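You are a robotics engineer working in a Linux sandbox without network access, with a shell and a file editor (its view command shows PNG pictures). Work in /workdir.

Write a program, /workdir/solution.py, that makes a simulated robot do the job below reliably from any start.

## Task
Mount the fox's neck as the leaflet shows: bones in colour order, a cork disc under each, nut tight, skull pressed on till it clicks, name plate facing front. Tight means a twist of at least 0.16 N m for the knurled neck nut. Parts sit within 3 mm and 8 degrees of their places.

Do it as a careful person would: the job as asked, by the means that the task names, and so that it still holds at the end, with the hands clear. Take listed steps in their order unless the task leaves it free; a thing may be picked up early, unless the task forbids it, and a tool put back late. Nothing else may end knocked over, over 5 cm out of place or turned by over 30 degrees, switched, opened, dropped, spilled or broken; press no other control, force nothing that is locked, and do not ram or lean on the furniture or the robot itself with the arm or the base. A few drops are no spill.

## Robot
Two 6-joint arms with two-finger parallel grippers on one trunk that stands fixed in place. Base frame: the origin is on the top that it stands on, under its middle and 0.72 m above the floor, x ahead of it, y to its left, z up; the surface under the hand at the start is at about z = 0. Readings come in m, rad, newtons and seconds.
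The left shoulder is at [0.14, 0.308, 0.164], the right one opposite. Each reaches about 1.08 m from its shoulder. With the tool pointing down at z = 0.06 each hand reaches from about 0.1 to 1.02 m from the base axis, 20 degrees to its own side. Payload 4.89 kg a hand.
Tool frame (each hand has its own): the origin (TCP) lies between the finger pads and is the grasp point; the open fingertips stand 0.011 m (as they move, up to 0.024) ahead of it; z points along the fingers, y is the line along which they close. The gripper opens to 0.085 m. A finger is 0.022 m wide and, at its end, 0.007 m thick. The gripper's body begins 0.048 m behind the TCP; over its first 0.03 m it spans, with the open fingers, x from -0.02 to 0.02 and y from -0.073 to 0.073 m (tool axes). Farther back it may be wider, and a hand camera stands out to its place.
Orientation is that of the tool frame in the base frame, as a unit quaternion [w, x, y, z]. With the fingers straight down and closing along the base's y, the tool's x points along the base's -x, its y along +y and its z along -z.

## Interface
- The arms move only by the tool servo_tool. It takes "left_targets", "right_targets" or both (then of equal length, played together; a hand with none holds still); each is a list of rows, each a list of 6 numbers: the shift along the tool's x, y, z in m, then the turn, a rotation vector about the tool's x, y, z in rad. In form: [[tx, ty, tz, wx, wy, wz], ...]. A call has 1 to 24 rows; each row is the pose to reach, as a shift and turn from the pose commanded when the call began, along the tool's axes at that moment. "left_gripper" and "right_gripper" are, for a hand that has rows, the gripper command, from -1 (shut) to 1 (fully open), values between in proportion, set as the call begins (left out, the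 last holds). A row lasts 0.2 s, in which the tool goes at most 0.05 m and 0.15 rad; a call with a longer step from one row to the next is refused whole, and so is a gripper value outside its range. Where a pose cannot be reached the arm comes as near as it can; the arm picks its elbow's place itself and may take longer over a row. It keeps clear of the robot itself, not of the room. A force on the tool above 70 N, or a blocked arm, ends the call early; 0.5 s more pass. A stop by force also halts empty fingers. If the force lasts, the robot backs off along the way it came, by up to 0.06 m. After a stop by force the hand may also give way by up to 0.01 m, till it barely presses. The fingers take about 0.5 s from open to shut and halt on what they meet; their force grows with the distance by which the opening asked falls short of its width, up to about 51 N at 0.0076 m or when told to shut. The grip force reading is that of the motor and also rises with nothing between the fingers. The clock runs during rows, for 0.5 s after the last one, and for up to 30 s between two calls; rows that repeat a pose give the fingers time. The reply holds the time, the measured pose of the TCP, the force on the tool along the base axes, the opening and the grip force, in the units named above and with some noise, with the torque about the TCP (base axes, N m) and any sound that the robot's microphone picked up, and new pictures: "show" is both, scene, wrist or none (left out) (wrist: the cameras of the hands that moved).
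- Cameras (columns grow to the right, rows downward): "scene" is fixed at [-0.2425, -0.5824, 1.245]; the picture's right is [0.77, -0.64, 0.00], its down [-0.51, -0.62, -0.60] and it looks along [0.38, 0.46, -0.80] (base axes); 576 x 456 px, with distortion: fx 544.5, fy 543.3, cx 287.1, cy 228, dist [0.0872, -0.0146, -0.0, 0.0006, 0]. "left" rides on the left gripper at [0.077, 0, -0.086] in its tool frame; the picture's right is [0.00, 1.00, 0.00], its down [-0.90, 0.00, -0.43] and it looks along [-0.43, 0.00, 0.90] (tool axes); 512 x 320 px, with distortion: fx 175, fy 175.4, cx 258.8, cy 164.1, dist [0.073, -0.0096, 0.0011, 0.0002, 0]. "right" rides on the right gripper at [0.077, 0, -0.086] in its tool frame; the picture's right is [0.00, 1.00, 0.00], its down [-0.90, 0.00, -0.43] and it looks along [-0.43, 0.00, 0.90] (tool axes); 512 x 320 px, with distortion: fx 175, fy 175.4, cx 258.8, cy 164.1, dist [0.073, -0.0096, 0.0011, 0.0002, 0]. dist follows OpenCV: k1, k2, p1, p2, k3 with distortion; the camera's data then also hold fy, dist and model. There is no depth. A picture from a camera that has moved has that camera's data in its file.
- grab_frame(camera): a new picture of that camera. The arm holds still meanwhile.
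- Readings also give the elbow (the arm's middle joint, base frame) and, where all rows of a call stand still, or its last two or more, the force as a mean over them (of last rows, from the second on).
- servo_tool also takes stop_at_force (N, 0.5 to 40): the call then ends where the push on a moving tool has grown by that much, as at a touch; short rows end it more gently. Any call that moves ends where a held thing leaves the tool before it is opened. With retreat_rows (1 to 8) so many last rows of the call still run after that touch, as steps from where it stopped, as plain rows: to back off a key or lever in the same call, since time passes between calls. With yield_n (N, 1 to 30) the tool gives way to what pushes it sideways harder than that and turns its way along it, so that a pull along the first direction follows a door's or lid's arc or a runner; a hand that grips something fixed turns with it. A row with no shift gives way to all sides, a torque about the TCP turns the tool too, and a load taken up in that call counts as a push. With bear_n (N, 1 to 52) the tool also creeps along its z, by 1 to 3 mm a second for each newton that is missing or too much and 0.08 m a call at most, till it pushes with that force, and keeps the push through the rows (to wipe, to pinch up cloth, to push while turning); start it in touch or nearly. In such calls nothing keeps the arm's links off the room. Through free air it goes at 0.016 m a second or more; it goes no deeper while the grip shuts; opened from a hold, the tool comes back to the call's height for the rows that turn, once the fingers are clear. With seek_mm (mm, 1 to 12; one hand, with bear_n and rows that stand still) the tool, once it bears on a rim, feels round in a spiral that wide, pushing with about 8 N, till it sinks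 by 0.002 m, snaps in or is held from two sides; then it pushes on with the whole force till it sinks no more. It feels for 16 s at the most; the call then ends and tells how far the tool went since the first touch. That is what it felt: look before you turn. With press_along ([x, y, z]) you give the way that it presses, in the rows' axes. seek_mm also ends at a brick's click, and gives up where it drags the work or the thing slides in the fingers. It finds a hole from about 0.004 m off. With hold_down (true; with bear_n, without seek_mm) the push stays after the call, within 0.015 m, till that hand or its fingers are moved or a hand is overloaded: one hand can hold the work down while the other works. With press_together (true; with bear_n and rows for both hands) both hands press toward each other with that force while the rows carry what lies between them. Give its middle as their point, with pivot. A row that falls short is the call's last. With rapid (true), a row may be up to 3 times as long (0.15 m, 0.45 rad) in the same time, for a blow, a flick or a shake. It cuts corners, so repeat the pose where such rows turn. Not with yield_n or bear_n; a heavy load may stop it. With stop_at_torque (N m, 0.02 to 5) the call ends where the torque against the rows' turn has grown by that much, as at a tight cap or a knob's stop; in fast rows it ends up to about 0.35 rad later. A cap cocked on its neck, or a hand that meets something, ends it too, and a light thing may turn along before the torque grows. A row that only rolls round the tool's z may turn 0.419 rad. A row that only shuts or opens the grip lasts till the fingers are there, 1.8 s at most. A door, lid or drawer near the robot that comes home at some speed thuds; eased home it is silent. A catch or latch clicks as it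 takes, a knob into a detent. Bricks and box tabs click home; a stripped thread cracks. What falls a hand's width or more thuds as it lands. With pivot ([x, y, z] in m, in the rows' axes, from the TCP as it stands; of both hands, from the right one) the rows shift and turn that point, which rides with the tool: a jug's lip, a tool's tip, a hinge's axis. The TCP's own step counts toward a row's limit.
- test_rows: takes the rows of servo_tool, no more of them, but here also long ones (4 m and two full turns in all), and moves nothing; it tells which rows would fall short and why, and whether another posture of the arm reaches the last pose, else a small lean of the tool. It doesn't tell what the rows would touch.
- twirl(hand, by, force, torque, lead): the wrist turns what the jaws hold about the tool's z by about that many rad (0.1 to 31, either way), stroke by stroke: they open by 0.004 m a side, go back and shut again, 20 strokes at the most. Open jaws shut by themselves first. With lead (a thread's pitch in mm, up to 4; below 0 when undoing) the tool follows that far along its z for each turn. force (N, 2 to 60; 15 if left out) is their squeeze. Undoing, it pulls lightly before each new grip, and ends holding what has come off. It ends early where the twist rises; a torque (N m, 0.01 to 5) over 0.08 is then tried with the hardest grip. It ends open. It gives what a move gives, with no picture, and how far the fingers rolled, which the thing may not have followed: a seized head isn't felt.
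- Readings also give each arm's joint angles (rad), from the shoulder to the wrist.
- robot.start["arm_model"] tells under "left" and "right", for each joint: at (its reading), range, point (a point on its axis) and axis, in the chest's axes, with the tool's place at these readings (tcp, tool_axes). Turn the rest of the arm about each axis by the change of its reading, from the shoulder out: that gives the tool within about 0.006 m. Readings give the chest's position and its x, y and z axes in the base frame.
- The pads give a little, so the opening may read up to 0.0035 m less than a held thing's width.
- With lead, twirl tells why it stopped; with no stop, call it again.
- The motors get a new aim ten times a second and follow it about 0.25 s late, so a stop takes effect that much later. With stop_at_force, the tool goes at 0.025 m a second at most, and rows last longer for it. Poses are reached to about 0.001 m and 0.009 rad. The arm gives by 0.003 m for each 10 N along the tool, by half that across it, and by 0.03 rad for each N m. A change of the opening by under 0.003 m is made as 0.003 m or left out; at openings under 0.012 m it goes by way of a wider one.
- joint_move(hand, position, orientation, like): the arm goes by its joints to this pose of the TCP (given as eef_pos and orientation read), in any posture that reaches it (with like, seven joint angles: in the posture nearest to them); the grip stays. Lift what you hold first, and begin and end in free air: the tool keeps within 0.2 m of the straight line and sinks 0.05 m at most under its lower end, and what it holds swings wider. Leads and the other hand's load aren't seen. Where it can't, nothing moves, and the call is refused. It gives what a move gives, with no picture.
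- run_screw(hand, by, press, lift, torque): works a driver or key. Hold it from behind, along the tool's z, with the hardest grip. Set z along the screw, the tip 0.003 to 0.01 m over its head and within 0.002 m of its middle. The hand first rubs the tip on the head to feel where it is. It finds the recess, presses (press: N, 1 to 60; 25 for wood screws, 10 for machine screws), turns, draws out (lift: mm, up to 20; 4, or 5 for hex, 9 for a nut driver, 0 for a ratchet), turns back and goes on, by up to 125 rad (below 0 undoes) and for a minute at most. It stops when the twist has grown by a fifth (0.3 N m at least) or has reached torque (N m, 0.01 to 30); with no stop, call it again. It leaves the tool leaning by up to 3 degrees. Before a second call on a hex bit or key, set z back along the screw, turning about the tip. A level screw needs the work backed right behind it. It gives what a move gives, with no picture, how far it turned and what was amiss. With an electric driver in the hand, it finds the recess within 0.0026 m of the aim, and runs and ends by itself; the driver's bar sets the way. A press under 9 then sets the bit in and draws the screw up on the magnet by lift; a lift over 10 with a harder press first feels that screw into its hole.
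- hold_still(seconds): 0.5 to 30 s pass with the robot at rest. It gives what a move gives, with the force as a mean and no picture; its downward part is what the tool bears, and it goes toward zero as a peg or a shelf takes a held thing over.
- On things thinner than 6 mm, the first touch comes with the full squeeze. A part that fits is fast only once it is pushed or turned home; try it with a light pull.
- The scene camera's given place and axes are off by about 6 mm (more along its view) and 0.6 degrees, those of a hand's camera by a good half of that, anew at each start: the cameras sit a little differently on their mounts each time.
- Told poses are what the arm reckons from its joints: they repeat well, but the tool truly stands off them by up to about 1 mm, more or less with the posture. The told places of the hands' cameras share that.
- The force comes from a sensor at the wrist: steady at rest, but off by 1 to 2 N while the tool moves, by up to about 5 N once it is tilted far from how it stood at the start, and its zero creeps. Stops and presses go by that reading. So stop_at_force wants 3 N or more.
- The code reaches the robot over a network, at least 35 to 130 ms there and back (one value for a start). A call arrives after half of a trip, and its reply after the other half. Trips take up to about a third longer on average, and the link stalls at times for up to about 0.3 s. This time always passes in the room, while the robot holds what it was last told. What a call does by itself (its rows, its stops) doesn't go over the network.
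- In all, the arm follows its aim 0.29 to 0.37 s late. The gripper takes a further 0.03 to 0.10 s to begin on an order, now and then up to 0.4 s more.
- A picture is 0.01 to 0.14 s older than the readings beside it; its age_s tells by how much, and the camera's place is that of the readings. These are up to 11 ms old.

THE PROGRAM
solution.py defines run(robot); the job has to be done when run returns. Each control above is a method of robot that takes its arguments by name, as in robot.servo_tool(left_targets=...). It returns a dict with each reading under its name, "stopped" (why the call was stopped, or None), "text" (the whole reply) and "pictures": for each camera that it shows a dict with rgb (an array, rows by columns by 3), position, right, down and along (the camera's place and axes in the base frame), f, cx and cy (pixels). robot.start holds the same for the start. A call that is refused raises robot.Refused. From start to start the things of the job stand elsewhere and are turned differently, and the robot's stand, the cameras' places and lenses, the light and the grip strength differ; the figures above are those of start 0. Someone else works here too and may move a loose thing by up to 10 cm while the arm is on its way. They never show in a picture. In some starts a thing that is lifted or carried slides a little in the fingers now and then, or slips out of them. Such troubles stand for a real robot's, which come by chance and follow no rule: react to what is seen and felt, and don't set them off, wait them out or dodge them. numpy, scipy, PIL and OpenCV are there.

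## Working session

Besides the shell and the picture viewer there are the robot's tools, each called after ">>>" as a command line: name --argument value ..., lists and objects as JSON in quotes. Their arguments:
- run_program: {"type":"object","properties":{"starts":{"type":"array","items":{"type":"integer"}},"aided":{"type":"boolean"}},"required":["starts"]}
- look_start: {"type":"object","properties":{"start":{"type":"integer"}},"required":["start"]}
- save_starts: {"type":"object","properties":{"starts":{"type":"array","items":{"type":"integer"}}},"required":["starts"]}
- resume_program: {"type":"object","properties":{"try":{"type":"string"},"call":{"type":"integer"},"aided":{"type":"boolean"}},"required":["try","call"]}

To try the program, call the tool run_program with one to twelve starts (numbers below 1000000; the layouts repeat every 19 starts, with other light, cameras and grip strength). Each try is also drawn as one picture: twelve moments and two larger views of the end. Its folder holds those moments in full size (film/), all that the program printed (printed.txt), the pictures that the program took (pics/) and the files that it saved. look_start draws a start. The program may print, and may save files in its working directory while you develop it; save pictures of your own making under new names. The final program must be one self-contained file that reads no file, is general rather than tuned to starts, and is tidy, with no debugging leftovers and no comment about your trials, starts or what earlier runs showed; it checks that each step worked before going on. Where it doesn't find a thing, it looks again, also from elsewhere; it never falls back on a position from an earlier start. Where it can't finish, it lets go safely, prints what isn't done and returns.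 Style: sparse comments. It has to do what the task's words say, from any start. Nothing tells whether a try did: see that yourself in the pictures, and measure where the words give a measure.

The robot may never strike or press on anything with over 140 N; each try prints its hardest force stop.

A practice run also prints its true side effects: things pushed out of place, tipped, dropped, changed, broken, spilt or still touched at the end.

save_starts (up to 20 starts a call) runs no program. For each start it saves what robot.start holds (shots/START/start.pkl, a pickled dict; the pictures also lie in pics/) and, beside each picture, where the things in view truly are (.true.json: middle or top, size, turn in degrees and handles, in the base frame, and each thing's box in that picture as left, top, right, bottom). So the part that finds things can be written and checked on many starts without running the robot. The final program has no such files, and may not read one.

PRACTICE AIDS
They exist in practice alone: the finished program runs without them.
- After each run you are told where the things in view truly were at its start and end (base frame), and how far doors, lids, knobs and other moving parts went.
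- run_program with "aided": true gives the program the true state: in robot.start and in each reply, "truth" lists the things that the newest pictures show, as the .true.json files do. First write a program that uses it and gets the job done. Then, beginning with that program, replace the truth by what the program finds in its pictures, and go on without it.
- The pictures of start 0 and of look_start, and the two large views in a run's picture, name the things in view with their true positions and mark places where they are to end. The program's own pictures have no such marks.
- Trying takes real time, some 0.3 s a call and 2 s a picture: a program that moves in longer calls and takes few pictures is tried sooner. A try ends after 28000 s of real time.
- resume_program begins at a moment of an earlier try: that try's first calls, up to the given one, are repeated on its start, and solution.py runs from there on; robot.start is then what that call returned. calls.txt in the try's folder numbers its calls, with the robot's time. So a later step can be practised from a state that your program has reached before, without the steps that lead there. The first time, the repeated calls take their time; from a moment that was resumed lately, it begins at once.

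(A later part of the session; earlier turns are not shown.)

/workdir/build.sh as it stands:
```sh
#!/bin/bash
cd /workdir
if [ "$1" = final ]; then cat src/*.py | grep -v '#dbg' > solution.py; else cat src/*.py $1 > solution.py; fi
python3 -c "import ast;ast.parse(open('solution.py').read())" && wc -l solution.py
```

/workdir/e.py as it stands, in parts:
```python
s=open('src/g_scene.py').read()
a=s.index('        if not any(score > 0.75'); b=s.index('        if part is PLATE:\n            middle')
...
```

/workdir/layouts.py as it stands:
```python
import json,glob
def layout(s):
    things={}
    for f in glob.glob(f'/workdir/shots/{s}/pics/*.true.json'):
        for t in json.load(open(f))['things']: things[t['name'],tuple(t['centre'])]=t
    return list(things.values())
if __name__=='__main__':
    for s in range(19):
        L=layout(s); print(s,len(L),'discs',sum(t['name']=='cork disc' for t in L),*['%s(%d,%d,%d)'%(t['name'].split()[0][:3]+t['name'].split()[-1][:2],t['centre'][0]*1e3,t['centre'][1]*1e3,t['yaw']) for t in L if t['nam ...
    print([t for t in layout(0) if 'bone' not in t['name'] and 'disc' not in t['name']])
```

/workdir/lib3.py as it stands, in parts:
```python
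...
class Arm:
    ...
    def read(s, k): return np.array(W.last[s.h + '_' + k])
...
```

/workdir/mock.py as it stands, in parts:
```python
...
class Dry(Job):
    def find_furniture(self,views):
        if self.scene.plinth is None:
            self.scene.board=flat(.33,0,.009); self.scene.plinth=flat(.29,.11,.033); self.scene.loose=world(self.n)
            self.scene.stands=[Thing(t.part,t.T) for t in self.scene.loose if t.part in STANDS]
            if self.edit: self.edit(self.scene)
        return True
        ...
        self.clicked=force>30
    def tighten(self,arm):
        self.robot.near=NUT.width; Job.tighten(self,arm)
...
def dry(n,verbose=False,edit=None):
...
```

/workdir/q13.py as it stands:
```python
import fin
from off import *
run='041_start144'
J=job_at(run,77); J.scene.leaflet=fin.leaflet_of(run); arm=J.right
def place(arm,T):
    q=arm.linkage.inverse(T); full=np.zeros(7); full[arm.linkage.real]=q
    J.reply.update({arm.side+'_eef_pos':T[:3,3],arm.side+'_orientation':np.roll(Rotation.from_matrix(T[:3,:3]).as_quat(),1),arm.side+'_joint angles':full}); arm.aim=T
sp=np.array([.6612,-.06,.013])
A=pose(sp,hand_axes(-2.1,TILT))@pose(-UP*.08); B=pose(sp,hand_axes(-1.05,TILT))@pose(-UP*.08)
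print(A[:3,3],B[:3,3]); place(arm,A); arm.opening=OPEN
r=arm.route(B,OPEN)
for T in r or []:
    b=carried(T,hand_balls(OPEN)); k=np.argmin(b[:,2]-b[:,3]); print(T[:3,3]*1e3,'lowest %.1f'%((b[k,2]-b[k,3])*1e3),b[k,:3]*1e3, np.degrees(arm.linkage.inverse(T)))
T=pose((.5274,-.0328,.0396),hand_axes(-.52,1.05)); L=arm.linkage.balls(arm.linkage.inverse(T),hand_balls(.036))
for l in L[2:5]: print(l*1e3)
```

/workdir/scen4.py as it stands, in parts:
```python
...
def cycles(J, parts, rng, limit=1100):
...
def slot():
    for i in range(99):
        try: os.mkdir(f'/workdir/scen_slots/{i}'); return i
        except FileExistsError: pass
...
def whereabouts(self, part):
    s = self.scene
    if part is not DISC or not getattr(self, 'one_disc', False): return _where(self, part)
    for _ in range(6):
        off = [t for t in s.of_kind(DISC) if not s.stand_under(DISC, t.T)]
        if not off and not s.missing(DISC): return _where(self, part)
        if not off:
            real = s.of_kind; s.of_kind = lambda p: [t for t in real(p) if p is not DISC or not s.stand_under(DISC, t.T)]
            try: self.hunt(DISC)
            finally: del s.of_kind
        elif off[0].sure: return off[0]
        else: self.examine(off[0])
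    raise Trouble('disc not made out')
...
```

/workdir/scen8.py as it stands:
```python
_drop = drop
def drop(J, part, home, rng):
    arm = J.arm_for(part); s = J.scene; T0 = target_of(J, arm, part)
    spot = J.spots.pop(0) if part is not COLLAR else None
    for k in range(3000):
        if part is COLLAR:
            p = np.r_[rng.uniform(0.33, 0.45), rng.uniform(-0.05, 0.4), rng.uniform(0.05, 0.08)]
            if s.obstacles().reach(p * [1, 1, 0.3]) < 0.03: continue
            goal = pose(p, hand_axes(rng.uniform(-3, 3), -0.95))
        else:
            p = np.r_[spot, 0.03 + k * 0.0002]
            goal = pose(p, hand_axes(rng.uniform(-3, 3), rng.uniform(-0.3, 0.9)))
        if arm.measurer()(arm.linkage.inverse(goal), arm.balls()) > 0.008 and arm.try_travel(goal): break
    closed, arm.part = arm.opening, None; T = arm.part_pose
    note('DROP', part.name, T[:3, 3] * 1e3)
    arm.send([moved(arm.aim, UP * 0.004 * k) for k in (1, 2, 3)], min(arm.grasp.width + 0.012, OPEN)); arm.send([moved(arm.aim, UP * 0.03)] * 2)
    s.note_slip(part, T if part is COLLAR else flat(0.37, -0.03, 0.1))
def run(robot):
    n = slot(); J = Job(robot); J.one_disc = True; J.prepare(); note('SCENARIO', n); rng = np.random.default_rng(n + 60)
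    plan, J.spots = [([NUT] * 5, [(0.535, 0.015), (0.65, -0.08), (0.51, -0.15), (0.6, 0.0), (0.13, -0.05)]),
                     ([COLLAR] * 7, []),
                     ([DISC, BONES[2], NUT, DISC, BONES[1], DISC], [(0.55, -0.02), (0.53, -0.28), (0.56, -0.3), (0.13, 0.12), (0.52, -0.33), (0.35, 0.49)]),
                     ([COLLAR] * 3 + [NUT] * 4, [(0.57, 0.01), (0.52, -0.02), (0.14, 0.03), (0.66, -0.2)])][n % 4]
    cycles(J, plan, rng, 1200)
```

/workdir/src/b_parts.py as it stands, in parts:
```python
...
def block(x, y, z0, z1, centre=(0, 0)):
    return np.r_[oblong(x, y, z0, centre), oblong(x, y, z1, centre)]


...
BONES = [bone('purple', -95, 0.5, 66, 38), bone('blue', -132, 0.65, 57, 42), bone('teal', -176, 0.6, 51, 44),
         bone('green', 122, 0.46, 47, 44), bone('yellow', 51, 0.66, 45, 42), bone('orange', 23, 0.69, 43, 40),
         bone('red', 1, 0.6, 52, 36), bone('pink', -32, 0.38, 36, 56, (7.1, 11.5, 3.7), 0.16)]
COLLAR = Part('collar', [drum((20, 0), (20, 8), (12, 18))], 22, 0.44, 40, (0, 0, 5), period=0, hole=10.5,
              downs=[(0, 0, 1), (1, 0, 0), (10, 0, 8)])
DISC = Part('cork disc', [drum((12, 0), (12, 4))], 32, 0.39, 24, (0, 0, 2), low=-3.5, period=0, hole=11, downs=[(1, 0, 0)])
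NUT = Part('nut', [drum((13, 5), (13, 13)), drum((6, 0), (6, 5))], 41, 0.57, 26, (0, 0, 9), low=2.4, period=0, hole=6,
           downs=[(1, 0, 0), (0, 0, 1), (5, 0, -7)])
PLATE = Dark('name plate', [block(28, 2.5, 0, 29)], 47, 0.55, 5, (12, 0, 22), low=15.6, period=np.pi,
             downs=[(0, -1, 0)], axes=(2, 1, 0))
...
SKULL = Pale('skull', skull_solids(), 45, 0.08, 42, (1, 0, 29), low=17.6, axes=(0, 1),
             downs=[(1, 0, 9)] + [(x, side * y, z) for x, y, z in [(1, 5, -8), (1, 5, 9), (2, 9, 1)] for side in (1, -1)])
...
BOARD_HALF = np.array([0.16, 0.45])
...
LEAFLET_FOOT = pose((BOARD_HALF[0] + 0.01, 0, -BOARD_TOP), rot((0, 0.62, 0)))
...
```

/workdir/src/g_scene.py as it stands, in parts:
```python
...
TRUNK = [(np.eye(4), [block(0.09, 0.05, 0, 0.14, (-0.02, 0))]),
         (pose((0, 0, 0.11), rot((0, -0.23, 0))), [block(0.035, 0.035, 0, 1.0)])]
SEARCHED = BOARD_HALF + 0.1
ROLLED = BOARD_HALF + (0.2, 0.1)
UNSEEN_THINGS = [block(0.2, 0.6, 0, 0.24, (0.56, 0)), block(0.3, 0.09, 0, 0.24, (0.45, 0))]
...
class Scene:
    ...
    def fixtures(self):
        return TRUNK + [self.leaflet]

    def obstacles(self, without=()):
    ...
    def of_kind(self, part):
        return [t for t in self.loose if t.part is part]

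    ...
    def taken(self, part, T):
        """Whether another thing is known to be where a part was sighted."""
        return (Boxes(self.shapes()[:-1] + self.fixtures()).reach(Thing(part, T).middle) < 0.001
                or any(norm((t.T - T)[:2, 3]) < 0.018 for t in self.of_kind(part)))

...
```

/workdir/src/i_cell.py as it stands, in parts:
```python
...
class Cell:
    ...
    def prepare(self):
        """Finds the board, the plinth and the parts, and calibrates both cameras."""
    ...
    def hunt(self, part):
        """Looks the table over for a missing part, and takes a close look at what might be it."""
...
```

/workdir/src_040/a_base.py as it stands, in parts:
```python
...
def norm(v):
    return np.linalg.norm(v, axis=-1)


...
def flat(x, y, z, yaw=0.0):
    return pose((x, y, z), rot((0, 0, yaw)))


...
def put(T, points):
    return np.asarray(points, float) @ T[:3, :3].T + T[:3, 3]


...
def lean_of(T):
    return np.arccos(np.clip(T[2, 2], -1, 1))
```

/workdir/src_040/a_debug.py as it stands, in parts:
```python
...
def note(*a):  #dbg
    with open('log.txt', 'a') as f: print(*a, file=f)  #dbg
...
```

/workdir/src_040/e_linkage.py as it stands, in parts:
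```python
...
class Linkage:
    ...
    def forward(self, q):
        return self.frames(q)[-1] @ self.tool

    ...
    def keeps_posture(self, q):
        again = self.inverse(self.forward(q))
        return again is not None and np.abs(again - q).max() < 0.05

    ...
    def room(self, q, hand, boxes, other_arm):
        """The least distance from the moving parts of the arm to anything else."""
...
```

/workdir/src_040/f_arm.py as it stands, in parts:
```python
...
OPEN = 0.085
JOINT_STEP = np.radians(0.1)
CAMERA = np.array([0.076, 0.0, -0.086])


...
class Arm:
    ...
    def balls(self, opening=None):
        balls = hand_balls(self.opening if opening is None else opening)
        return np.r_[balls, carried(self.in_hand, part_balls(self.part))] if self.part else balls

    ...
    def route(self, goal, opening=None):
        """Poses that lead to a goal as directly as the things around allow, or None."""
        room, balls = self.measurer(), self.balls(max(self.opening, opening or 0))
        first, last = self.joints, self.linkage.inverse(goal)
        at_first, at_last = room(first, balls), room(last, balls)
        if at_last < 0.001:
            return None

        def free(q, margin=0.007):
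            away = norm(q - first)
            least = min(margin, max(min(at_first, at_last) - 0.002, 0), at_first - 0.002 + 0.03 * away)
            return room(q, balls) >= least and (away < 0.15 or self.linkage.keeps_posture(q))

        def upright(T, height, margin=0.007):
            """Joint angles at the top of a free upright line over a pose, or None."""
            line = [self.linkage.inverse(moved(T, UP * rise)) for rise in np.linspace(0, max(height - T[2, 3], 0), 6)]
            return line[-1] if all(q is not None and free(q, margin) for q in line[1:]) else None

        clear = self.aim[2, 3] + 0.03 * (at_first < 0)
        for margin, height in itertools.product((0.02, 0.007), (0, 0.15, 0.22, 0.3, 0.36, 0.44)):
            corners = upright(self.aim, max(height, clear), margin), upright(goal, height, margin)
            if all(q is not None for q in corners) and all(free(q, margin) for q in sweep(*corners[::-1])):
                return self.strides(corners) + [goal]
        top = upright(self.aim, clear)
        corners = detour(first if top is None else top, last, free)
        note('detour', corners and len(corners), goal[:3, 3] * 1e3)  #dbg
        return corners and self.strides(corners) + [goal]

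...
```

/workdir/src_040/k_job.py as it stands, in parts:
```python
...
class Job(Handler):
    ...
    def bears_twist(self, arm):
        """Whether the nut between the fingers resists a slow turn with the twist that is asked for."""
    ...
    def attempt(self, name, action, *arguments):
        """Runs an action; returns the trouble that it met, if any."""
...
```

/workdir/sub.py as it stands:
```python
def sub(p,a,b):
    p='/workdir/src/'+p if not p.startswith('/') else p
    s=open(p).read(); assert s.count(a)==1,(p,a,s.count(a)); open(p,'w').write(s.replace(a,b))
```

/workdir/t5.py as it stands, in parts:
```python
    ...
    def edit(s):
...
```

```bash
cd /workdir; cp -r src src_041; python - <<'E'
from sub import sub
sub('g_scene.py',"""SEARCHED = BOARD_HALF + 0.1
""","""# Other things may stand past the board's far corners, and well beyond its far edge.
OUTSKIRTS = [(LEAFLET_FOOT, [block(0.08, 0.13, 0, 0.335, (0.08, y)) for y in (-0.47, 0.47)]),
             (flat(BOARD_HALF[0] + 0.4, 0, 0), [block(0.2, 0.8, -0.1, 0.25)])]
SEARCHED = BOARD_HALF + 0.1
""")
sub('g_scene.py',"        return TRUNK + [self.leaflet]\n","        return TRUNK + [self.leaflet] + [(self.board @ T, solids) for T, solids in OUTSKIRTS]\n")
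sub('f_arm.py',"""        if at_last < 0.001:
            return None

        def free(q, margin=0.007):
            away = norm(q - first)
            least = min(margin, max(min(at_first, at_last) - 0.002, 0), at_first - 0.002 + 0.03 * away)
            return room(q, balls) >= least and (away < 0.15 or self.linkage.keeps_posture(q))
""","""        if at_last < 0.001:
            return None

        def lowest(q):
            return (put(self.linkage.forward(q), balls[:, :3])[:, 2] - balls[:, 3]).min()

        low_first, low_last = lowest(first), lowest(last)

        def free(q, margin=0.007):
            away = norm(q - first)
            least = min(margin, max(min(at_first, at_last) - 0.002, 0), at_first - 0.002 + 0.03 * away)
            floor = min(TRAVEL_HEIGHT, low_last - 0.004, low_first - 0.004 + 0.1 * away)
            return lowest(q) >= floor and room(q, balls) >= least and (away < 0.15 or self.linkage.keeps_posture(q))
""")
sub('f_arm.py',"JOINT_STEP = np.radians(0.1)\n","JOINT_STEP = np.radians(0.1)\nTRAVEL_HEIGHT = 0.04\n")
E
python q13.py | head -24 | cut -c1-120; sed -n 60,120p mock.py
```

```text
[ 0.63 -0.11  0.06] [ 0.69 -0.11  0.06]
[[ 359.27 -345.68  456.68   45.  ]
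 [ 399.04 -336.77  429.47   45.  ]
 [ 438.81 -327.86  402.25   45.  ]
 [ 478.58 -318.95  375.04   45.  ]
 [ 518.35 -310.05  347.83   45.  ]
 [ 558.13 -301.14  320.62   45.  ]
 [ 597.9  -292.23  293.41   45.  ]
 [ 637.67 -283.32  266.19   45.  ]
 [ 677.44 -274.41  238.98   45.  ]
 [ 359.27 -345.68  456.68   70.  ]]
[[ 677.44 -274.41  238.98   56.  ]
 [ 663.57 -212.46  238.99   56.  ]
 [ 649.7  -150.51  239.     56.  ]]
[[ 679.64 -143.82  199.49   56.  ]
 [ 709.58 -137.13  159.99   56.  ]]
        room=P[2,3]-seat[2,3]-(.006 if arm.part is NUT else 0) if norm((P-seat)[:2,3])<.005 else put(P,arm.part.points)[:,2].min()-.009
    elif J.floor is not None: room=arm.pose[2,3]-J.floor
    if -shift[2]>room+.001: feel0(arm,-UP*room,force,step); return True
    return feel0(arm,shift,force,step)
Arm.feel=feel
send0=Arm.send
Arm.send=lambda a,p,o=None,**k:send0(a,p,o,**k) or 'stop_at_torque' in k
def identify(s,views,thing):
    part=thing.part; T=thing.T
    if not s.stand_under(part,T):
        rest=min(part.rests,key=lambda r:abs(lean_of(r)-lean_of(T)))
        if lean_of(rest)<.01: thing.T=flat(*T[:2,3],s.floor(T[:3,3]),yaw_of(T))
        else: thing.T=max((flat(*put(T,part.grip)[:2],s.floor(T[:3,3]),y)@rest for y in np.arange(0,6.28,.05)),key=lambda U:np.trace(U[:3,:3].T@T[:3,:3]))
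    thing.sure=1; dev.note('identified',len(views),'views, lean %.0f'%np.degrees(lean_of(thing.T)))
def dry(n,verbose=False,edit=None):
    dev.note=(lambda *a:print('  ',*a)) if verbose else (lambda *a:print('  ',*a) if a[0] in('TROUBLE','put down','lay ready','identified','detour','SHORT') else 0)
    dev.keep_state=lambda *a:0; dev.trace=dev.trace if verbose else lambda *a:0
    Arm.look=lambda a:1; Arm.corrected=lambda a,v:v; Scene.recheck=Scene.find_missing=Scene.find_stands=lambda *a,**k:None
    Scene.identify=identify; Scene.sight_last=lambda s,v:Thing(s.mounted[-1].part,s.plinth@s.mounted[-1].T) if len(v) else print('   NO VIEWS')
    dev.plate_way_round=lambda v,T,l:T
    dev.refine=lambda v,p,T,*a:(T,1.0); dev.calibrate=lambda v,c,m,p:(m,p,1.0); dev.sight_slot=lambda v,p:(p,1.0)
    R=Robot(n); R.Refused=KeyError; J=R.job=Dry(R); J.n=n; J.floor=None; J.edit=edit; t0=time.time()
    try: J.run()
    finally: print(n,'time %.0f calls %d cpu %.0f'%(R.state['time_s'],R.calls,time.time()-t0),'mounted',len(J.scene.mounted))
    return J
if __name__=='__main__':
    for n in sys.argv[1:]:
        if n!='v': dry(int(n),'v' in sys.argv)
```

```bash
cd /workdir; grep -n -E "DROP|RESULT|TROUBLE|leads|identify|found" runs/041_start142/log.txt | sed -n 20,70p | cut -c1-260
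```

```text
35:found nut [453.2 -18.2   9. ] yaw 0 lean 0 sure 0.83
66:DROP cork disc [545.2  -5.4  11.4]
82:identify cork disc []
83:found cork disc [269.4 303.9   9. ] yaw 0 lean 0 sure 0.00
96:identify cork disc []
107:found cork disc [277.2 275.    9. ] yaw 0 lean 0 sure 0.00
120:identify cork disc []
131:found cork disc [215.8 275.    9. ] yaw 0 lean 0 sure 0.00
145:identify cork disc [(0.38, 90), (0.37, 90), (0.28, 90), (0.27, 90), (0.34, 90), (0.2, 90), (0.23, 90), (0.05, 0), (-0.06, 5)]
146:TROUBLE disc not made out 
157:found cork disc [276.8 336.6   9. ] yaw 0 lean 0 sure 0.00
170:identify cork disc []
181:found cork disc [276.4 398.    9. ] yaw 0 lean 0 sure 0.00
194:identify cork disc [(0.27, 90), (0.06, 90), (0.02, 0), (0.01, 0), (0.1, 0), (0.23, 53)]
205:found cork disc [340.7 282.3   9. ] yaw 0 lean 0 sure 0.00
218:identify cork disc [(0.17, 90), (0.03, 0), (0.02, 0), (-0.0, 12)]
219:TROUBLE disc not made out 
230:found cork disc [215.3 398.    9. ] yaw 0 lean 0 sure 0.00
244:identify cork disc [(0.23, 90), (0.16, 90), (0.11, 90), (0.25, 90), (0.25, 90), (0.19, 90), (0.16, 0), (0.13, 90), (0.21, 45)]
255:found cork disc [215.3 336.3   9. ] yaw 0 lean 0 sure 0.00
268:identify cork disc [(0.37, 90), (0.35, 90), (0.4, 90), (0.11, 90), (0.0, 0), (0.0, 0), (0.0, 0), (0.0, 0), (-0.06, 4)]
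279:found cork disc [276.8 336.6   9. ] yaw 0 lean 0 sure 0.00
292:identify cork disc []
293:TROUBLE disc not made out 
304:found cork disc [277.3 275.1   9. ] yaw 0 lean 0 sure 0.00
317:identify cork disc []
328:found cork disc [215.5 274.9   9. ] yaw 0 lean 0 sure 0.00
341:identify cork disc [(0.29, 90), (0.28, 90), (0.36, 90), (0.4, 90), (0.21, 90), (0.12, 90), (0.0, 0), (0.06, 0), (-0.06, 7)]
352:found cork disc [338.4 275.4   9. ] yaw 0 lean 0 sure 0.00
364:TROUBLE late
365:RESULT cork disc 0 758
383:DROP teal bone [ 534.4 -272.2    7.4]
396:identify teal bone []
397:found teal bone [ 532.1 -278.2    0. ] yaw 67 lean 0 sure 0.00
410:identify teal bone [(0.83, 0), (0.21, 90)]
411:found teal bone [ 530.  -277.8    0. ] yaw 62 lean 0 sure 0.83
428:RESULT teal bone 1 93
450:DROP nut [ 555.3 -310.7    5.9]
464:identify nut []
475:leads [(0.71, array([ 562.1, -306.8,   13. ])), (0.44, array([544.2,   3.3,  13. ])), (0.41, array([242.5,  82.2,  46. ])), (0.32, array([242.9, 124.2,  46. ])), (0.29, array([241.1, 137.6,   9. ]))]
487:identify nut [(0.36, 180), (0.45, 35), (0.2, 90), (0.6, 0)]
488:found nut [ 554.  -308.8    0. ] yaw 0 lean 0 sure 0.60
502:RESULT nut 1 109
522:identify cork disc [(0.14, 90), (0.05, 0), (-0.03, 12)]
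533:found cork disc [215.3 336.3   9. ] yaw 0 lean 0 sure 0.00
548:identify cork disc [(0.36, 90), (0.33, 90), (0.12, 90), (0.38, 90), (0.0, 0), (0.07, 0), (0.0, 0), (0.0, 0), (-0.06, 1), (-0.06, 3)]
559:found cork disc [276.4 397.8   9. ] yaw 0 lean 0 sure 0.00
572:identify cork disc [(0.19, 90), (0.07, 90), (0.02, 0), (0.01, 0), (0.11, 0), (0.0, 0), (0.27, 69)]
583:found cork disc [215.  397.9   9. ] yaw 0 lean 0 sure 0.00
```

```bash
cd /workdir; python - <<'E'
from sub import sub
sub('/workdir/mock.py',"dev.calibrate=lambda v,c,m,p:(m,p,1.0)","dev.calibrate=lambda v,c,m,p,*a:(m,p,1.0); dev.slide=lambda v,p,T,*a:(T,1.0)")
sub('/workdir/mock.py',"            if self.edit: self.edit(self.scene)","            self.scene.leaflet=(self.scene.board@LEAFLET_FOOT,[block(.08,.218,0,.335,(.08,.2+.09*(self.n%2)))])\n            if self.edit: self.edit(self.scene)")
sub('/workdir/mock.py',"    def tighten(self,arm):","    def bears_twist(self,arm): return True\n    def tighten(self,arm):")
sub('/workdir/scen4.py',"""            try: self.hunt(DISC)
            finally: del s.of_kind""","""            s.taken = lambda p, T: Scene.taken(s, p, T) or any(norm((t.T - T)[:2, 3]) < 0.018 for t in real(p))
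            try: self.hunt(DISC)
            finally: del s.of_kind, s.taken""")
E
nproc; (for n in 0 1 2 3 4 5 6 7 8 9 10 11 12 13 14 15 16 17 18; do echo $n; done) | OMP_NUM_THREADS=1 timeout 550 xargs -P 4 -n 1 python mock.py 2>&1 | head -80
```

```text
2
   detour 3 [341.72 150.91 218.08]
Done.
   detour 3 [ 350. -360.  300.]
2 time 812 calls 348 cpu 24 mounted 20
   detour 3 [341.72 150.91 218.08]
Done.
   detour 3 [ 350. -360.  300.]
1 time 811 calls 348 cpu 25 mounted 20
   detour 3 [341.72 150.91 218.08]
Done.
   detour 3 [ 350. -360.  300.]
3 time 822 calls 351 cpu 25 mounted 20
   detour 3 [341.72 150.91 218.08]
Done.
   detour 3 [ 350. -360.  300.]
0 time 812 calls 348 cpu 25 mounted 20
   detour 3 [341.72 150.91 218.08]
Done.
   detour 3 [ 350. -360.  300.]
7 time 813 calls 348 cpu 25 mounted 20
   detour 3 [341.72 150.91 218.08]
Done.
   detour 3 [ 350. -360.  300.]
6 time 818 calls 350 cpu 25 mounted 20
   detour 3 [341.72 150.91 218.08]
Done.
   detour 3 [ 350. -360.  300.]
5 time 822 calls 350 cpu 26 mounted 20
   lay ready purple bone right of 22 width 37.3
   put down purple bone [ 420. -412.    9.] yaw -90 lean 0
   identified 5 views, lean 0
   lay ready yellow bone right of 28 width 41.3
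   put down yellow bone [ 360. -292.    9.] yaw -90 lean 0
   identified 5 views, lean 0
   detour 3 [341.72 150.91 218.08]
Done.
   detour 3 [ 350. -360.  300.]
4 time 897 calls 381 cpu 30 mounted 20
   detour 3 [341.72 150.91 218.08]
Done.
   detour 3 [ 350. -360.  300.]
9 time 813 calls 349 cpu 24 mounted 20
   detour 3 [341.72 150.91 218.08]
Done.
   detour 3 [ 350. -360.  300.]
8 time 818 calls 350 cpu 24 mounted 20
   detour 3 [341.72 150.91 218.08]
Done.
   detour 3 [ 350. -360.  300.]
10 time 814 calls 348 cpu 24 mounted 20
   lay ready yellow bone right of 28 width 41.3
   put down yellow bone [ 360. -292.    9.] yaw -90 lean 0
   identified 5 views, lean 0
   detour 3 [341.72 150.91 218.08]
Done.
   detour 3 [ 350. -360.  300.]
11 time 858 calls 366 cpu 28 mounted 20
   detour 3 [341.72 150.91 218.08]
Done.
   detour 3 [ 350. -360.  300.]
12 time 814 calls 349 cpu 24 mounted 20
   lay ready yellow bone right of 15 width 41.3
   put down yellow bone [ 360. -292.    9.] yaw -90 lean 0
   identified 5 views, lean 0
   detour 3 [341.72 150.91 218.08]
Done.
   detour 3 [ 350. -360.  300.]
13 time 854 calls 364 cpu 25 mounted 20
   lay ready teal bone right of 35 width 43.3
   put down teal bone [ 450. -232.    9.] yaw -90 lean 0
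   identified 5 views, lean 0
   detour 3 [341.72 150.91 218.08]
Done.
   detour 3 [ 350. -360.  300.]
14 time 862 calls 367 cpu 27 mounted 20
   lay ready yellow bone right of 24 width 41.3
   put down yellow bone [ 390. -292.    9.] yaw -90 lean 0
   identified 5 views, lean 0
   detour 3 [341.72 150.91 218.08]
Done.
```

```bash
cd /workdir; cat > q14.py <<'E'
import mock,dev,sys
from mock import *
def one(part,xy,rest,n=0):
    def edit(s):
        t=s.of_kind(part)[0]; s.stands=[u for u in s.stands if norm((u.T-t.T)[:3,3])>1e-6] ; t.T=flat(*xy,s.floor(np.r_[xy,0]),.7)@part.rests[rest]; t.sure=0
        if part is DISC: s.loose=[u for u in s.loose if u.part is not DISC or u is t]
    def run(J):
        J.prepare(); t=J.reply['time_s']; e=J.attempt('pick',J.pick,part); print(part.name,xy,'lean %.0f'%np.degrees(lean_of(part.rests[rest])),'OK' if not e else 'FAIL','%.0f s'%(J.reply['time_s']-t))
    Dry.run=run; dry(n,False,edit)
spots=[(.51,-.03),(.55,0.0),(.58,-.1),(.62,-.15),(.66,-.08),(.55,-.3),(.52,-.38),(.13,0),(.35,-.49)]
part={'n':NUT,'d':DISC,'b':BONES[2]}[sys.argv[1]]
for xy in spots:
    for r in range(len(part.rests)): 
        if part is NUT and abs(lean_of(part.rests[r])-np.pi/2)>1.5 or r==0: one(part,xy,r)
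E
export OMP_NUM_THREADS=1; (python q14.py n > o1.txt 2>&1 &) ; python q14.py d > o2.txt 2>&1; python q14.py b > o3.txt 2>&1; sleep 45; cat o1.txt o2.txt o3.txt | grep -E "OK|FAIL|pick:|Error|JUMP|UNRE" | head -70
```

```text
nut (0.51, -0.03) lean 0 OK 77 s
nut (0.51, -0.03) lean 180 OK 179 s
pick: the nut lies where no hand gets at it
nut (0.55, 0.0) lean 0 FAIL 33 s
pick: the nut lies where no hand gets at it
nut (0.55, 0.0) lean 180 FAIL 31 s
nut (0.58, -0.1) lean 0 OK 39 s
nut (0.58, -0.1) lean 180 OK 141 s
nut (0.62, -0.15) lean 0 OK 106 s
nut (0.62, -0.15) lean 180 OK 144 s
pick: the nut lies where no hand gets at it
nut (0.66, -0.08) lean 0 FAIL 32 s
pick: the nut lies where no hand gets at it
nut (0.66, -0.08) lean 180 FAIL 30 s
nut (0.55, -0.3) lean 0 OK 35 s
nut (0.55, -0.3) lean 180 OK 138 s
pick: the nut lies where no hand gets at it
nut (0.52, -0.38) lean 0 FAIL 28 s
pick: the nut lies where no hand gets at it
nut (0.52, -0.38) lean 180 FAIL 28 s
nut (0.13, 0) lean 0 OK 33 s
nut (0.13, 0) lean 180 OK 149 s
nut (0.35, -0.49) lean 0 OK 38 s
nut (0.35, -0.49) lean 180 OK 136 s
cork disc (0.51, -0.03) lean 0 OK 82 s
pick: the cork disc lies where no hand gets at it
cork disc (0.55, 0.0) lean 0 FAIL 31 s
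cork disc (0.58, -0.1) lean 0 OK 45 s
cork disc (0.62, -0.15) lean 0 OK 110 s
pick: the cork disc lies where no hand gets at it
cork disc (0.66, -0.08) lean 0 FAIL 26 s
cork disc (0.55, -0.3) lean 0 OK 90 s
pick: the cork disc lies where no hand gets at it
cork disc (0.52, -0.38) lean 0 FAIL 28 s
cork disc (0.13, 0) lean 0 OK 41 s
cork disc (0.35, -0.49) lean 0 OK 92 s
teal bone (0.51, -0.03) lean 0 OK 81 s
pick: the teal bone lies where no hand gets at it
teal bone (0.55, 0.0) lean 0 FAIL 28 s
teal bone (0.58, -0.1) lean 0 OK 48 s
teal bone (0.62, -0.15) lean 0 OK 51 s
pick: the teal bone lies where no hand gets at it
teal bone (0.66, -0.08) lean 0 FAIL 34 s
teal bone (0.55, -0.3) lean 0 OK 174 s
pick: the teal bone lies where no hand gets at it
teal bone (0.52, -0.38) lean 0 FAIL 29 s
teal bone (0.13, 0) lean 0 OK 99 s
teal bone (0.35, -0.49) lean 0 OK 80 s
```

```bash
cd /workdir; python - <<'E'
s=open('scen8.py').read()
s=s[:s.index('def run(robot):')]
s=s.replace("def drop(J, part, home, rng):\n","def drop(J, part, home, rng):\n    if not J.spots: return _drop(J, part, home, rng)\n")
s+='''def run(robot):
    n = slot(); J = Job(robot); J.one_disc = True; J.prepare(); note('SCENARIO', n); rng = np.random.default_rng(n + 60)
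    plan, J.spots = [([NUT] * 4, [(0.535, -0.03), (0.6, -0.08), (0.51, -0.15), (0.58, -0.2)]),
                     ([DISC, BONES[1], DISC, DISC], [(0.55, -0.06), (0.52, -0.25), (0.13, 0.12), (0.35, 0.49)]),
                     ([BONES[4], NUT, NUT, NUT], [(0.57, -0.1), (0.52, -0.04), (0.14, 0.03), (0.6, -0.25)]),
                     ([PLATE, PLATE, COLLAR, SKULL, SKULL, PLATE], []),
                     (BONES[:3] + [NUT, DISC, NUT, DISC], []),
                     ([DISC, NUT] + BONES[5:] + [SKULL], [])][n % 6]
    try: cycles(J, plan, rng, 900)
    except Late: note('TROUBLE late')
'''
open('scen8.py','w').write(s)
E
./build.sh "scen4.py scen8.py"; rm -rf scen_slots; mkdir scen_slots; chmod 777 scen_slots; df -h . | tail -1
```

```text
2302 solution.py
/dev/vda        252G  8.4G   73G  11% /
```

>>> run_program --starts '[144,146,147,148,149,150]' --aided true

```text
start 144: the program ran to its end; ended at 1161 s after 492 calls; force stops 0; side effects: none; picture: runs/042_start144/film.png
truly, at the start (base frame, m): slate plinth middle [0.29, 0.11, 0.126], turned -90.0 degrees; wooden collar middle [0.397, 0.334, 0.018], turned 73.0 degrees; cork disc middle [0.22, 0.275, 0.02], turned -90.0 degrees; purple neck bone middle [0.367, -0.401, 0.018], turned -90.0 degrees; cork disc middle [0.22, 0.335, 0.02], turned -90.0 degrees; blue neck bone middle [0.291, -0.308, 0.018], turned -90.0 degrees; cork disc middle [0.22, 0.395, 0.02], turned -90.0 degrees; teal neck bone middle [0.46, -0.314, 0.018], turned -70.0 degrees; cork disc middle [0.28, 0.275, 0.02], turned -90.0 degrees; green neck bone middle [0.215, -0.303, 0.018], turned -90.0 degrees; cork disc middle [0.28, 0.335, 0.02], turned -90.0 degrees; yellow neck bone middle [0.357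, -0.307, 0.018], turned 157.0 degrees; cork disc middle [0.28, 0.395, 0.02], turned -90.0 degrees; orange neck bone middle [0.215, -0.389, 0.018], turned -90.0 degrees; cork disc middle [0.34, 0.275, 0.02], turned -90.0 degrees; red neck bone middle [0.215, -0.206, 0.018], turned -90.0 degrees
truly, at the end (base frame, m): slate plinth middle [0.29, 0.11, 0.126], turned -90.0 degrees; wooden collar middle [0.397, 0.334, 0.018], turned 73.0 degrees; cork disc middle [0.22, 0.275, 0.02], turned -90.0 degrees; purple neck bone middle [0.367, -0.401, 0.018], turned -90.0 degrees; cork disc middle [0.22, 0.335, 0.02], turned -90.0 degrees; blue neck bone middle [0.281, -0.095, 0.018], turned -60.0 degrees; cork disc middle [0.22, 0.395, 0.02], turned -90.0 degrees; teal neck bone middle [0.46, -0.314, 0.018], turned -70.0 degrees; cork disc middle [0.28, 0.275, 0.02], turned -90.0 degrees; green neck bone middle [0.215, -0.303, 0.018], turned -90.0 degrees; cork disc middle [0.28, 0.335, 0.02], turned -90.0 degrees; yellow neck bone middle [0.357, -0.307, 0.018], turned 157.0 degrees; cork disc middle [0.28, 0.395, 0.02], turned -90.0 degrees; orange neck bone middle [0.215, -0.389, 0.018], turned -90.0 degrees; cork disc middle [0.34, 0.275, 0.02], turned -90.0 degrees; red neck bone middle [0.215, -0.206, 0.018], turned -90.0 degrees

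start 146: the program ran to its end; ended at 479 s after 210 calls; force stops 0; side effects: vixen nut is still touched; picture: runs/042_start146/film.png
truly, at the start (base frame, m): slate plinth middle [0.29, 0.11, 0.126], turned -90.0 degrees; wooden collar middle [0.333, 0.4, 0.018], turned -108.0 degrees; cork disc middle [0.22, 0.275, 0.02], turned -90.0 degrees; purple neck bone middle [0.367, -0.401, 0.018], turned -90.0 degrees; cork disc middle [0.22, 0.335, 0.02], turned -90.0 degrees; blue neck bone middle [0.291, -0.308, 0.018], turned -90.0 degrees; cork disc middle [0.22, 0.395, 0.02], turned -90.0 degrees; teal neck bone middle [0.443, -0.305, 0.018], turned -90.0 degrees; cork disc middle [0.28, 0.275, 0.02], turned -90.0 degrees; green neck bone middle [0.215, -0.303, 0.018], turned -90.0 degrees; cork disc middle [0.28, 0.335, 0.02], turned -90.0 degrees; yellow neck bone middle [0.373, -0.312, 0.018], turned -10.0 degrees; cork disc middle [0.28, 0.395, 0.02], turned -90.0 degrees; orange neck bone middle [0.215, -0.389, 0.018], turned -90.0 degrees; cork disc middle [0.34, 0.275, 0.02], turned -90.0 degrees; red neck bone middle [0.215, -0.206, 0.018], turned -90.0 degrees
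truly, at the end (base frame, m): slate plinth middle [0.29, 0.11, 0.126], turned -90.0 degrees; wooden collar middle [0.333, 0.4, 0.018], turned -108.0 degrees; cork disc middle [0.22, 0.275, 0.02], turned -90.0 degrees; purple neck bone middle [0.367, -0.401, 0.018], turned -90.0 degrees; cork disc middle [0.22, 0.335, 0.02], turned -90.0 degrees; blue neck bone middle [0.291, -0.308, 0.018], turned -90.0 degrees; cork disc middle [0.22, 0.395, 0.02], turned -90.0 degrees; teal neck bone middle [0.443, -0.305, 0.018], turned -90.0 degrees; cork disc middle [0.28, 0.275, 0.02], turned -90.0 degrees; green neck bone middle [0.215, -0.303, 0.018], turned -90.0 degrees; cork disc middle [0.28, 0.335, 0.02], turned -90.0 degrees; yellow neck bone middle [0.373, -0.312, 0.018], turned -10.0 degrees; cork disc middle [0.28, 0.395, 0.02], turned -90.0 degrees; orange neck bone middle [0.215, -0.389, 0.018], turned -90.0 degrees; cork disc middle [0.34, 0.275, 0.02], turned -90.0 degrees; red neck bone middle [0.215, -0.206, 0.018], turned -90.0 degrees

start 147: the program ran to its end; ended at 1447 s after 549 calls; force stops 0; side effects: vixen skull is still touched; picture: runs/042_start147/film.png
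truly, at the start (base frame, m): slate plinth middle [0.29, 0.11, 0.126], turned -90.0 degrees; wooden collar middle [0.366, 0.418, 0.018], turned 175.0 degrees; cork disc middle [0.22, 0.275, 0.02], turned -90.0 degrees; purple neck bone middle [0.367, -0.401, 0.018], turned -90.0 degrees; cork disc middle [0.22, 0.335, 0.02], turned -90.0 degrees; blue neck bone middle [0.291, -0.308, 0.018], turned -90.0 degrees; cork disc middle [0.22, 0.395, 0.02], turned -90.0 degrees; teal neck bone middle [0.468, -0.294, 0.018], turned 53.0 degrees; cork disc middle [0.28, 0.275, 0.02], turned -90.0 degrees; green neck bone middle [0.215, -0.303, 0.018], turned -90.0 degrees; cork disc middle [0.28, 0.335, 0.02], turned -90.0 degrees; yellow neck bone middle [0.363, -0.298, 0.018], turned 107.0 degrees; cork disc middle [0.28, 0.395, 0.02], turned -90.0 degrees; orange neck bone middle [0.215, -0.389, 0.018], turned -90.0 degrees; cork disc middle [0.34, 0.275, 0.02], turned -90.0 degrees; red neck bone middle [0.215, -0.206, 0.018], turned -90.0 degrees
truly, at the end (base frame, m): slate plinth middle [0.29, 0.11, 0.126], turned -90.0 degrees; wooden collar middle [0.366, 0.418, 0.018], turned 175.0 degrees; cork disc middle [0.22, 0.275, 0.02], turned -90.0 degrees; purple neck bone middle [0.367, -0.401, 0.018], turned -90.0 degrees; cork disc middle [0.22, 0.335, 0.02], turned -90.0 degrees; blue neck bone middle [0.291, -0.308, 0.018], turned -90.0 degrees; cork disc middle [0.22, 0.395, 0.02], turned -90.0 degrees; teal neck bone middle [0.468, -0.294, 0.018], turned 53.0 degrees; cork disc middle [0.28, 0.275, 0.02], turned -90.0 degrees; green neck bone middle [0.215, -0.303, 0.018], turned -90.0 degrees; cork disc middle [0.28, 0.335, 0.02], turned -90.0 degrees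; yellow neck bone middle [0.363, -0.298, 0.018], turned 107.0 degrees; cork disc middle [0.28, 0.395, 0.02], turned -90.0 degrees; orange neck bone middle [0.276, -0.088, 0.018], turned -59.0 degrees; cork disc middle [0.34, 0.275, 0.02], turned -90.0 degrees; red neck bone middle [0.451, -0.064, 0.018], turned -89.0 degrees

start 148: the program ran to its end; ended at 568 s after 248 calls; force stops 0; side effects: vixen nut is still touched; picture: runs/042_start148/film.png
truly, at the start (base frame, m): slate plinth middle [0.29, 0.11, 0.126], turned -90.0 degrees; wooden collar middle [0.424, 0.323, 0.018], turned -112.0 degrees; cork disc middle [0.22, 0.275, 0.02], turned -90.0 degrees; purple neck bone middle [0.367, -0.401, 0.018], turned -90.0 degrees; cork disc middle [0.22, 0.335, 0.02], turned -90.0 degrees; blue neck bone middle [0.291, -0.308, 0.018], turned -90.0 degrees; cork disc middle [0.22, 0.395, 0.02], turned -90.0 degrees; teal neck bone middle [0.443, -0.305, 0.018], turned -90.0 degrees; cork disc middle [0.28, 0.275, 0.02], turned -90.0 degrees; green neck bone middle [0.215, -0.303, 0.018], turned -90.0 degrees; cork disc middle [0.28, 0.335, 0.02], turned -90.0 degrees; yellow neck bone middle [0.37, -0.29, 0.018], turned 165.0 degrees; cork disc middle [0.28, 0.395, 0.02], turned -90.0 degrees; orange neck bone middle [0.215, -0.389, 0.018], turned -90.0 degrees; cork disc middle [0.34, 0.275, 0.02], turned -90.0 degrees; red neck bone middle [0.21, -0.182, 0.018], turned -179.0 degrees
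truly, at the end (base frame, m): slate plinth middle [0.29, 0.11, 0.126], turned -90.0 degrees; wooden collar middle [0.424, 0.323, 0.018], turned -112.0 degrees; cork disc middle [0.22, 0.275, 0.02], turned -90.0 degrees; purple neck bone middle [0.367, -0.401, 0.018], turned -90.0 degrees; cork disc middle [0.22, 0.335, 0.02], turned -90.0 degrees; blue neck bone middle [0.291, -0.308, 0.018], turned -90.0 degrees; cork disc middle [0.22, 0.395, 0.02], turned -90.0 degrees; teal neck bone middle [0.443, -0.305, 0.018], turned -90.0 degrees; cork disc middle [0.28, 0.275, 0.02], turned -90.0 degrees; green neck bone middle [0.215, -0.303, 0.018], turned -90.0 degrees; cork disc middle [0.28, 0.335, 0.02], turned -90.0 degrees; yellow neck bone middle [0.278, -0.089, 0.018], turned -60.0 degrees; cork disc middle [0.28, 0.395, 0.02], turned -90.0 degrees; orange neck bone middle [0.215, -0.389, 0.018], turned -90.0 degrees; cork disc middle [0.34, 0.275, 0.02], turned -90.0 degrees; red neck bone middle [0.21, -0.182, 0.018], turned -179.0 degrees

start 149: the program ran to its end; ended at 1056 s after 427 calls; force stops 0; side effects: vixen skull is still touched; picture: runs/042_start149/film.png
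truly, at the start (base frame, m): slate plinth middle [0.29, 0.11, 0.126], turned -90.0 degrees; wooden collar middle [0.412, 0.407, 0.018], turned -119.0 degrees; cork disc middle [0.22, 0.275, 0.02], turned -90.0 degrees; purple neck bone middle [0.367, -0.401, 0.018], turned -90.0 degrees; cork disc middle [0.22, 0.335, 0.02], turned -90.0 degrees; blue neck bone middle [0.291, -0.308, 0.018], turned -90.0 degrees; cork disc middle [0.22, 0.395, 0.02], turned -90.0 degrees; teal neck bone middle [0.443, -0.305, 0.018], turned -90.0 degrees; cork disc middle [0.28, 0.275, 0.02], turned -90.0 degrees; green neck bone middle [0.215, -0.303, 0.018], turned -90.0 degrees; cork disc middle [0.28, 0.335, 0.02], turned -90.0 degrees; yellow neck bone middle [0.367, -0.302, 0.018], turned -90.0 degrees; cork disc middle [0.28, 0.395, 0.02], turned -90.0 degrees; orange neck bone middle [0.215, -0.389, 0.018], turned -90.0 degrees; cork disc middle [0.34, 0.275, 0.02], turned -90.0 degrees; red neck bone middle [0.215, -0.206, 0.018], turned -90.0 degrees
truly, at the end (base frame, m): slate plinth middle [0.29, 0.11, 0.126], turned -90.0 degrees; wooden collar middle [0.242, -0.083, 0.018], turned 0.0 degrees; cork disc middle [0.22, 0.275, 0.02], turned -90.0 degrees; purple neck bone middle [0.367, -0.401, 0.018], turned -90.0 degrees; cork disc middle [0.22, 0.335, 0.02], turned -90.0 degrees; blue neck bone middle [0.291, -0.308, 0.018], turned -90.0 degrees; cork disc middle [0.22, 0.395, 0.02], turned -90.0 degrees; teal neck bone middle [0.443, -0.305, 0.018], turned -90.0 degrees; cork disc middle [0.28, 0.275, 0.02], turned -90.0 degrees; green neck bone middle [0.215, -0.303, 0.018], turned -90.0 degrees; cork disc middle [0.28, 0.335, 0.02], turned -90.0 degrees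; yellow neck bone middle [0.367, -0.302, 0.018], turned -90.0 degrees; cork disc middle [0.28, 0.395, 0.02], turned -90.0 degrees; orange neck bone middle [0.215, -0.389, 0.018], turned -90.0 degrees; cork disc middle [0.34, 0.275, 0.02], turned -90.0 degrees; red neck bone middle [0.215, -0.206, 0.018], turned -90.0 degrees

start 150: the program ran to its end; ended at 1262 s after 506 calls; force stops 0; side effects: vixen nut on the floor; picture: runs/042_start150/film.png
truly, at the start (base frame, m): slate plinth middle [0.29, 0.11, 0.126], turned -90.0 degrees; wooden collar middle [0.406, 0.292, 0.018], turned -78.0 degrees; cork disc middle [0.22, 0.275, 0.02], turned -90.0 degrees; purple neck bone middle [0.367, -0.401, 0.018], turned -90.0 degrees; cork disc middle [0.22, 0.335, 0.02], turned -90.0 degrees; blue neck bone middle [0.291, -0.308, 0.018], turned -90.0 degrees; cork disc middle [0.22, 0.395, 0.02], turned -90.0 degrees; teal neck bone middle [0.443, -0.305, 0.018], turned -90.0 degrees; cork disc middle [0.28, 0.275, 0.02], turned -90.0 degrees; green neck bone middle [0.215, -0.303, 0.018], turned -90.0 degrees; cork disc middle [0.28, 0.335, 0.02], turned -90.0 degrees; yellow neck bone middle [0.356, -0.313, 0.018], turned -57.0 degrees; cork disc middle [0.28, 0.395, 0.02], turned -90.0 degrees; orange neck bone middle [0.215, -0.389, 0.018], turned -90.0 degrees; cork disc middle [0.34, 0.275, 0.02], turned -90.0 degrees; red neck bone middle [0.215, -0.206, 0.018], turned -90.0 degrees
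truly, at the end (base frame, m): slate plinth middle [0.29, 0.11, 0.126], turned -90.0 degrees; wooden collar middle [0.406, 0.292, 0.018], turned -78.0 degrees; cork disc middle [0.22, 0.275, 0.02], turned -90.0 degrees; purple neck bone middle [0.312, -0.104, 0.018], turned -60.0 degrees; blue neck bone middle [0.41, -0.129, 0.018], turned -120.0 degrees; teal neck bone middle [0.196, -0.091, 0.018], turned -150.0 degrees; cork disc middle [0.28, 0.275, 0.02], turned -90.0 degrees; green neck bone middle [0.215, -0.303, 0.018], turned -90.0 degrees; cork disc middle [0.28, 0.335, 0.02], turned -90.0 degrees; yellow neck bone middle [0.356, -0.313, 0.018], turned -57.0 degrees; orange neck bone middle [0.215, -0.389, 0.018], turned -90.0 degrees; cork disc middle [0.34, 0.275, 0.02], turned -90.0 degrees; red neck bone middle [0.215, -0.206, 0.018], turned -90.0 degrees; cork disc middle [0.34, 0.335, 0.02], turned -90.0 degrees; pink neck bone middle [0.291, -0.386, 0.018], turned -90.0 degrees; fox name plate middle [0.192, 0.11, 0.029], turned -90.0 degrees
```

```bash
cd /workdir; for s in 144 146 147 148 149 150; do echo == $s; grep -E "SCENARIO|DROP|RESULT|TROUBLE|leant|SHORT" runs/042_start$s/log.txt | cut -c1-130 | head -32; done
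```

```text
== 144
SCENARIO 1
DROP cork disc [536.8 -63.5  11. ]
RESULT cork disc 1 148
DROP blue bone [ 521.6 -261.9    8.6]
RESULT blue bone 1 129
DROP cork disc [118.2 112.3  14.1]
TROUBLE the cork disc lies where no hand gets at it 
TROUBLE the left arm met something 
TROUBLE the cork disc did not sit in the fingers as it should 
TROUBLE the cork disc lies where no hand gets at it 
TROUBLE the cork disc lies where no hand gets at it 
RESULT cork disc 0 228
TROUBLE the cork disc did not sit in the fingers as it should 
DROP cork disc [337.1 473.3  14.2]
TROUBLE the cork disc lies where no hand gets at it 
TROUBLE the fingers met something on the way to the cork disc 
TROUBLE the cork disc did not sit in the fingers as it should 
TROUBLE the fingers met something on the way to the cork disc 
TROUBLE the cork disc did not sit in the fingers as it should 
RESULT cork disc 0 254
== 146
SCENARIO 0
DROP nut [538.5 -36.    5.1]
RESULT nut 1 96
DROP nut [604.3 -88.5   5.3]
RESULT nut 1 110
DROP nut [ 529.4 -156.    12.5]
RESULT nut 1 84
DROP nut [ 583.5 -192.9    4.3]
RESULT nut 1 101
== 147
SCENARIO 5
DROP cork disc [349.2 163.3  87.7]
RESULT cork disc 1 50
DROP nut [354.3  72.5 243.5]
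TROUBLE the nut lies where no hand gets at it 
TROUBLE the nut lies where no hand gets at it 
TROUBLE the nut lies where no hand gets at it 
TROUBLE the nut lies where no hand gets at it 
TROUBLE the nut lies where no hand gets at it 
RESULT nut 0 208
TROUBLE it slipped out of the fingers 
DROP orange bone [297.4  -5.8 258.4]
RESULT orange bone 1 151
DROP red bone [267.2  -2.8 244.6]
TROUBLE it slipped out of the fingers 
RESULT red bone 2 146
DROP pink bone [ 240.3 -197.7  232.7]
RESULT pink bone 1 108
DROP skull [353.  154.3 158. ]
TROUBLE the skull lies where no hand gets at it 
RESULT skull 2 429
== 148
SCENARIO 2
DROP yellow bone [ 573.1 -106.4    7.2]
RESULT yellow bone 1 78
DROP nut [529.4 -23.4  11.6]
RESULT nut 1 94
DROP nut [134.7  19.3   7.5]
RESULT nut 1 113
DROP nut [ 599.6 -257.5    3.2]
RESULT nut 1 106
== 149
SCENARIO 3
DROP name plate [229.3 136.4  97.9]
TROUBLE it slipped out of the fingers 
RESULT name plate 2 392
DROP name plate [237.2 185.5  70.7]
RESULT name plate 1 59
TROUBLE it slipped out of the fingers 
DROP collar [344.9 190.5 233.9]
RESULT collar 1 117
DROP skull [386.6  85.5 257.2]
RESULT skull 1 178
== 150
SCENARIO 4
DROP purple bone [ 318.6 -101.3  180.6]
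RESULT purple bone 1 48
DROP blue bone [311.7  -4.2 235.8]
RESULT blue bone 1 108
DROP teal bone [366.5  25.4 136.6]
RESULT teal bone 1 168
DROP nut [352.3  57.5 243. ]
TROUBLE the nut was not found 
TROUBLE the nut was not found 
TROUBLE the nut was not found 
TROUBLE late
RESULT nut 0 756
```

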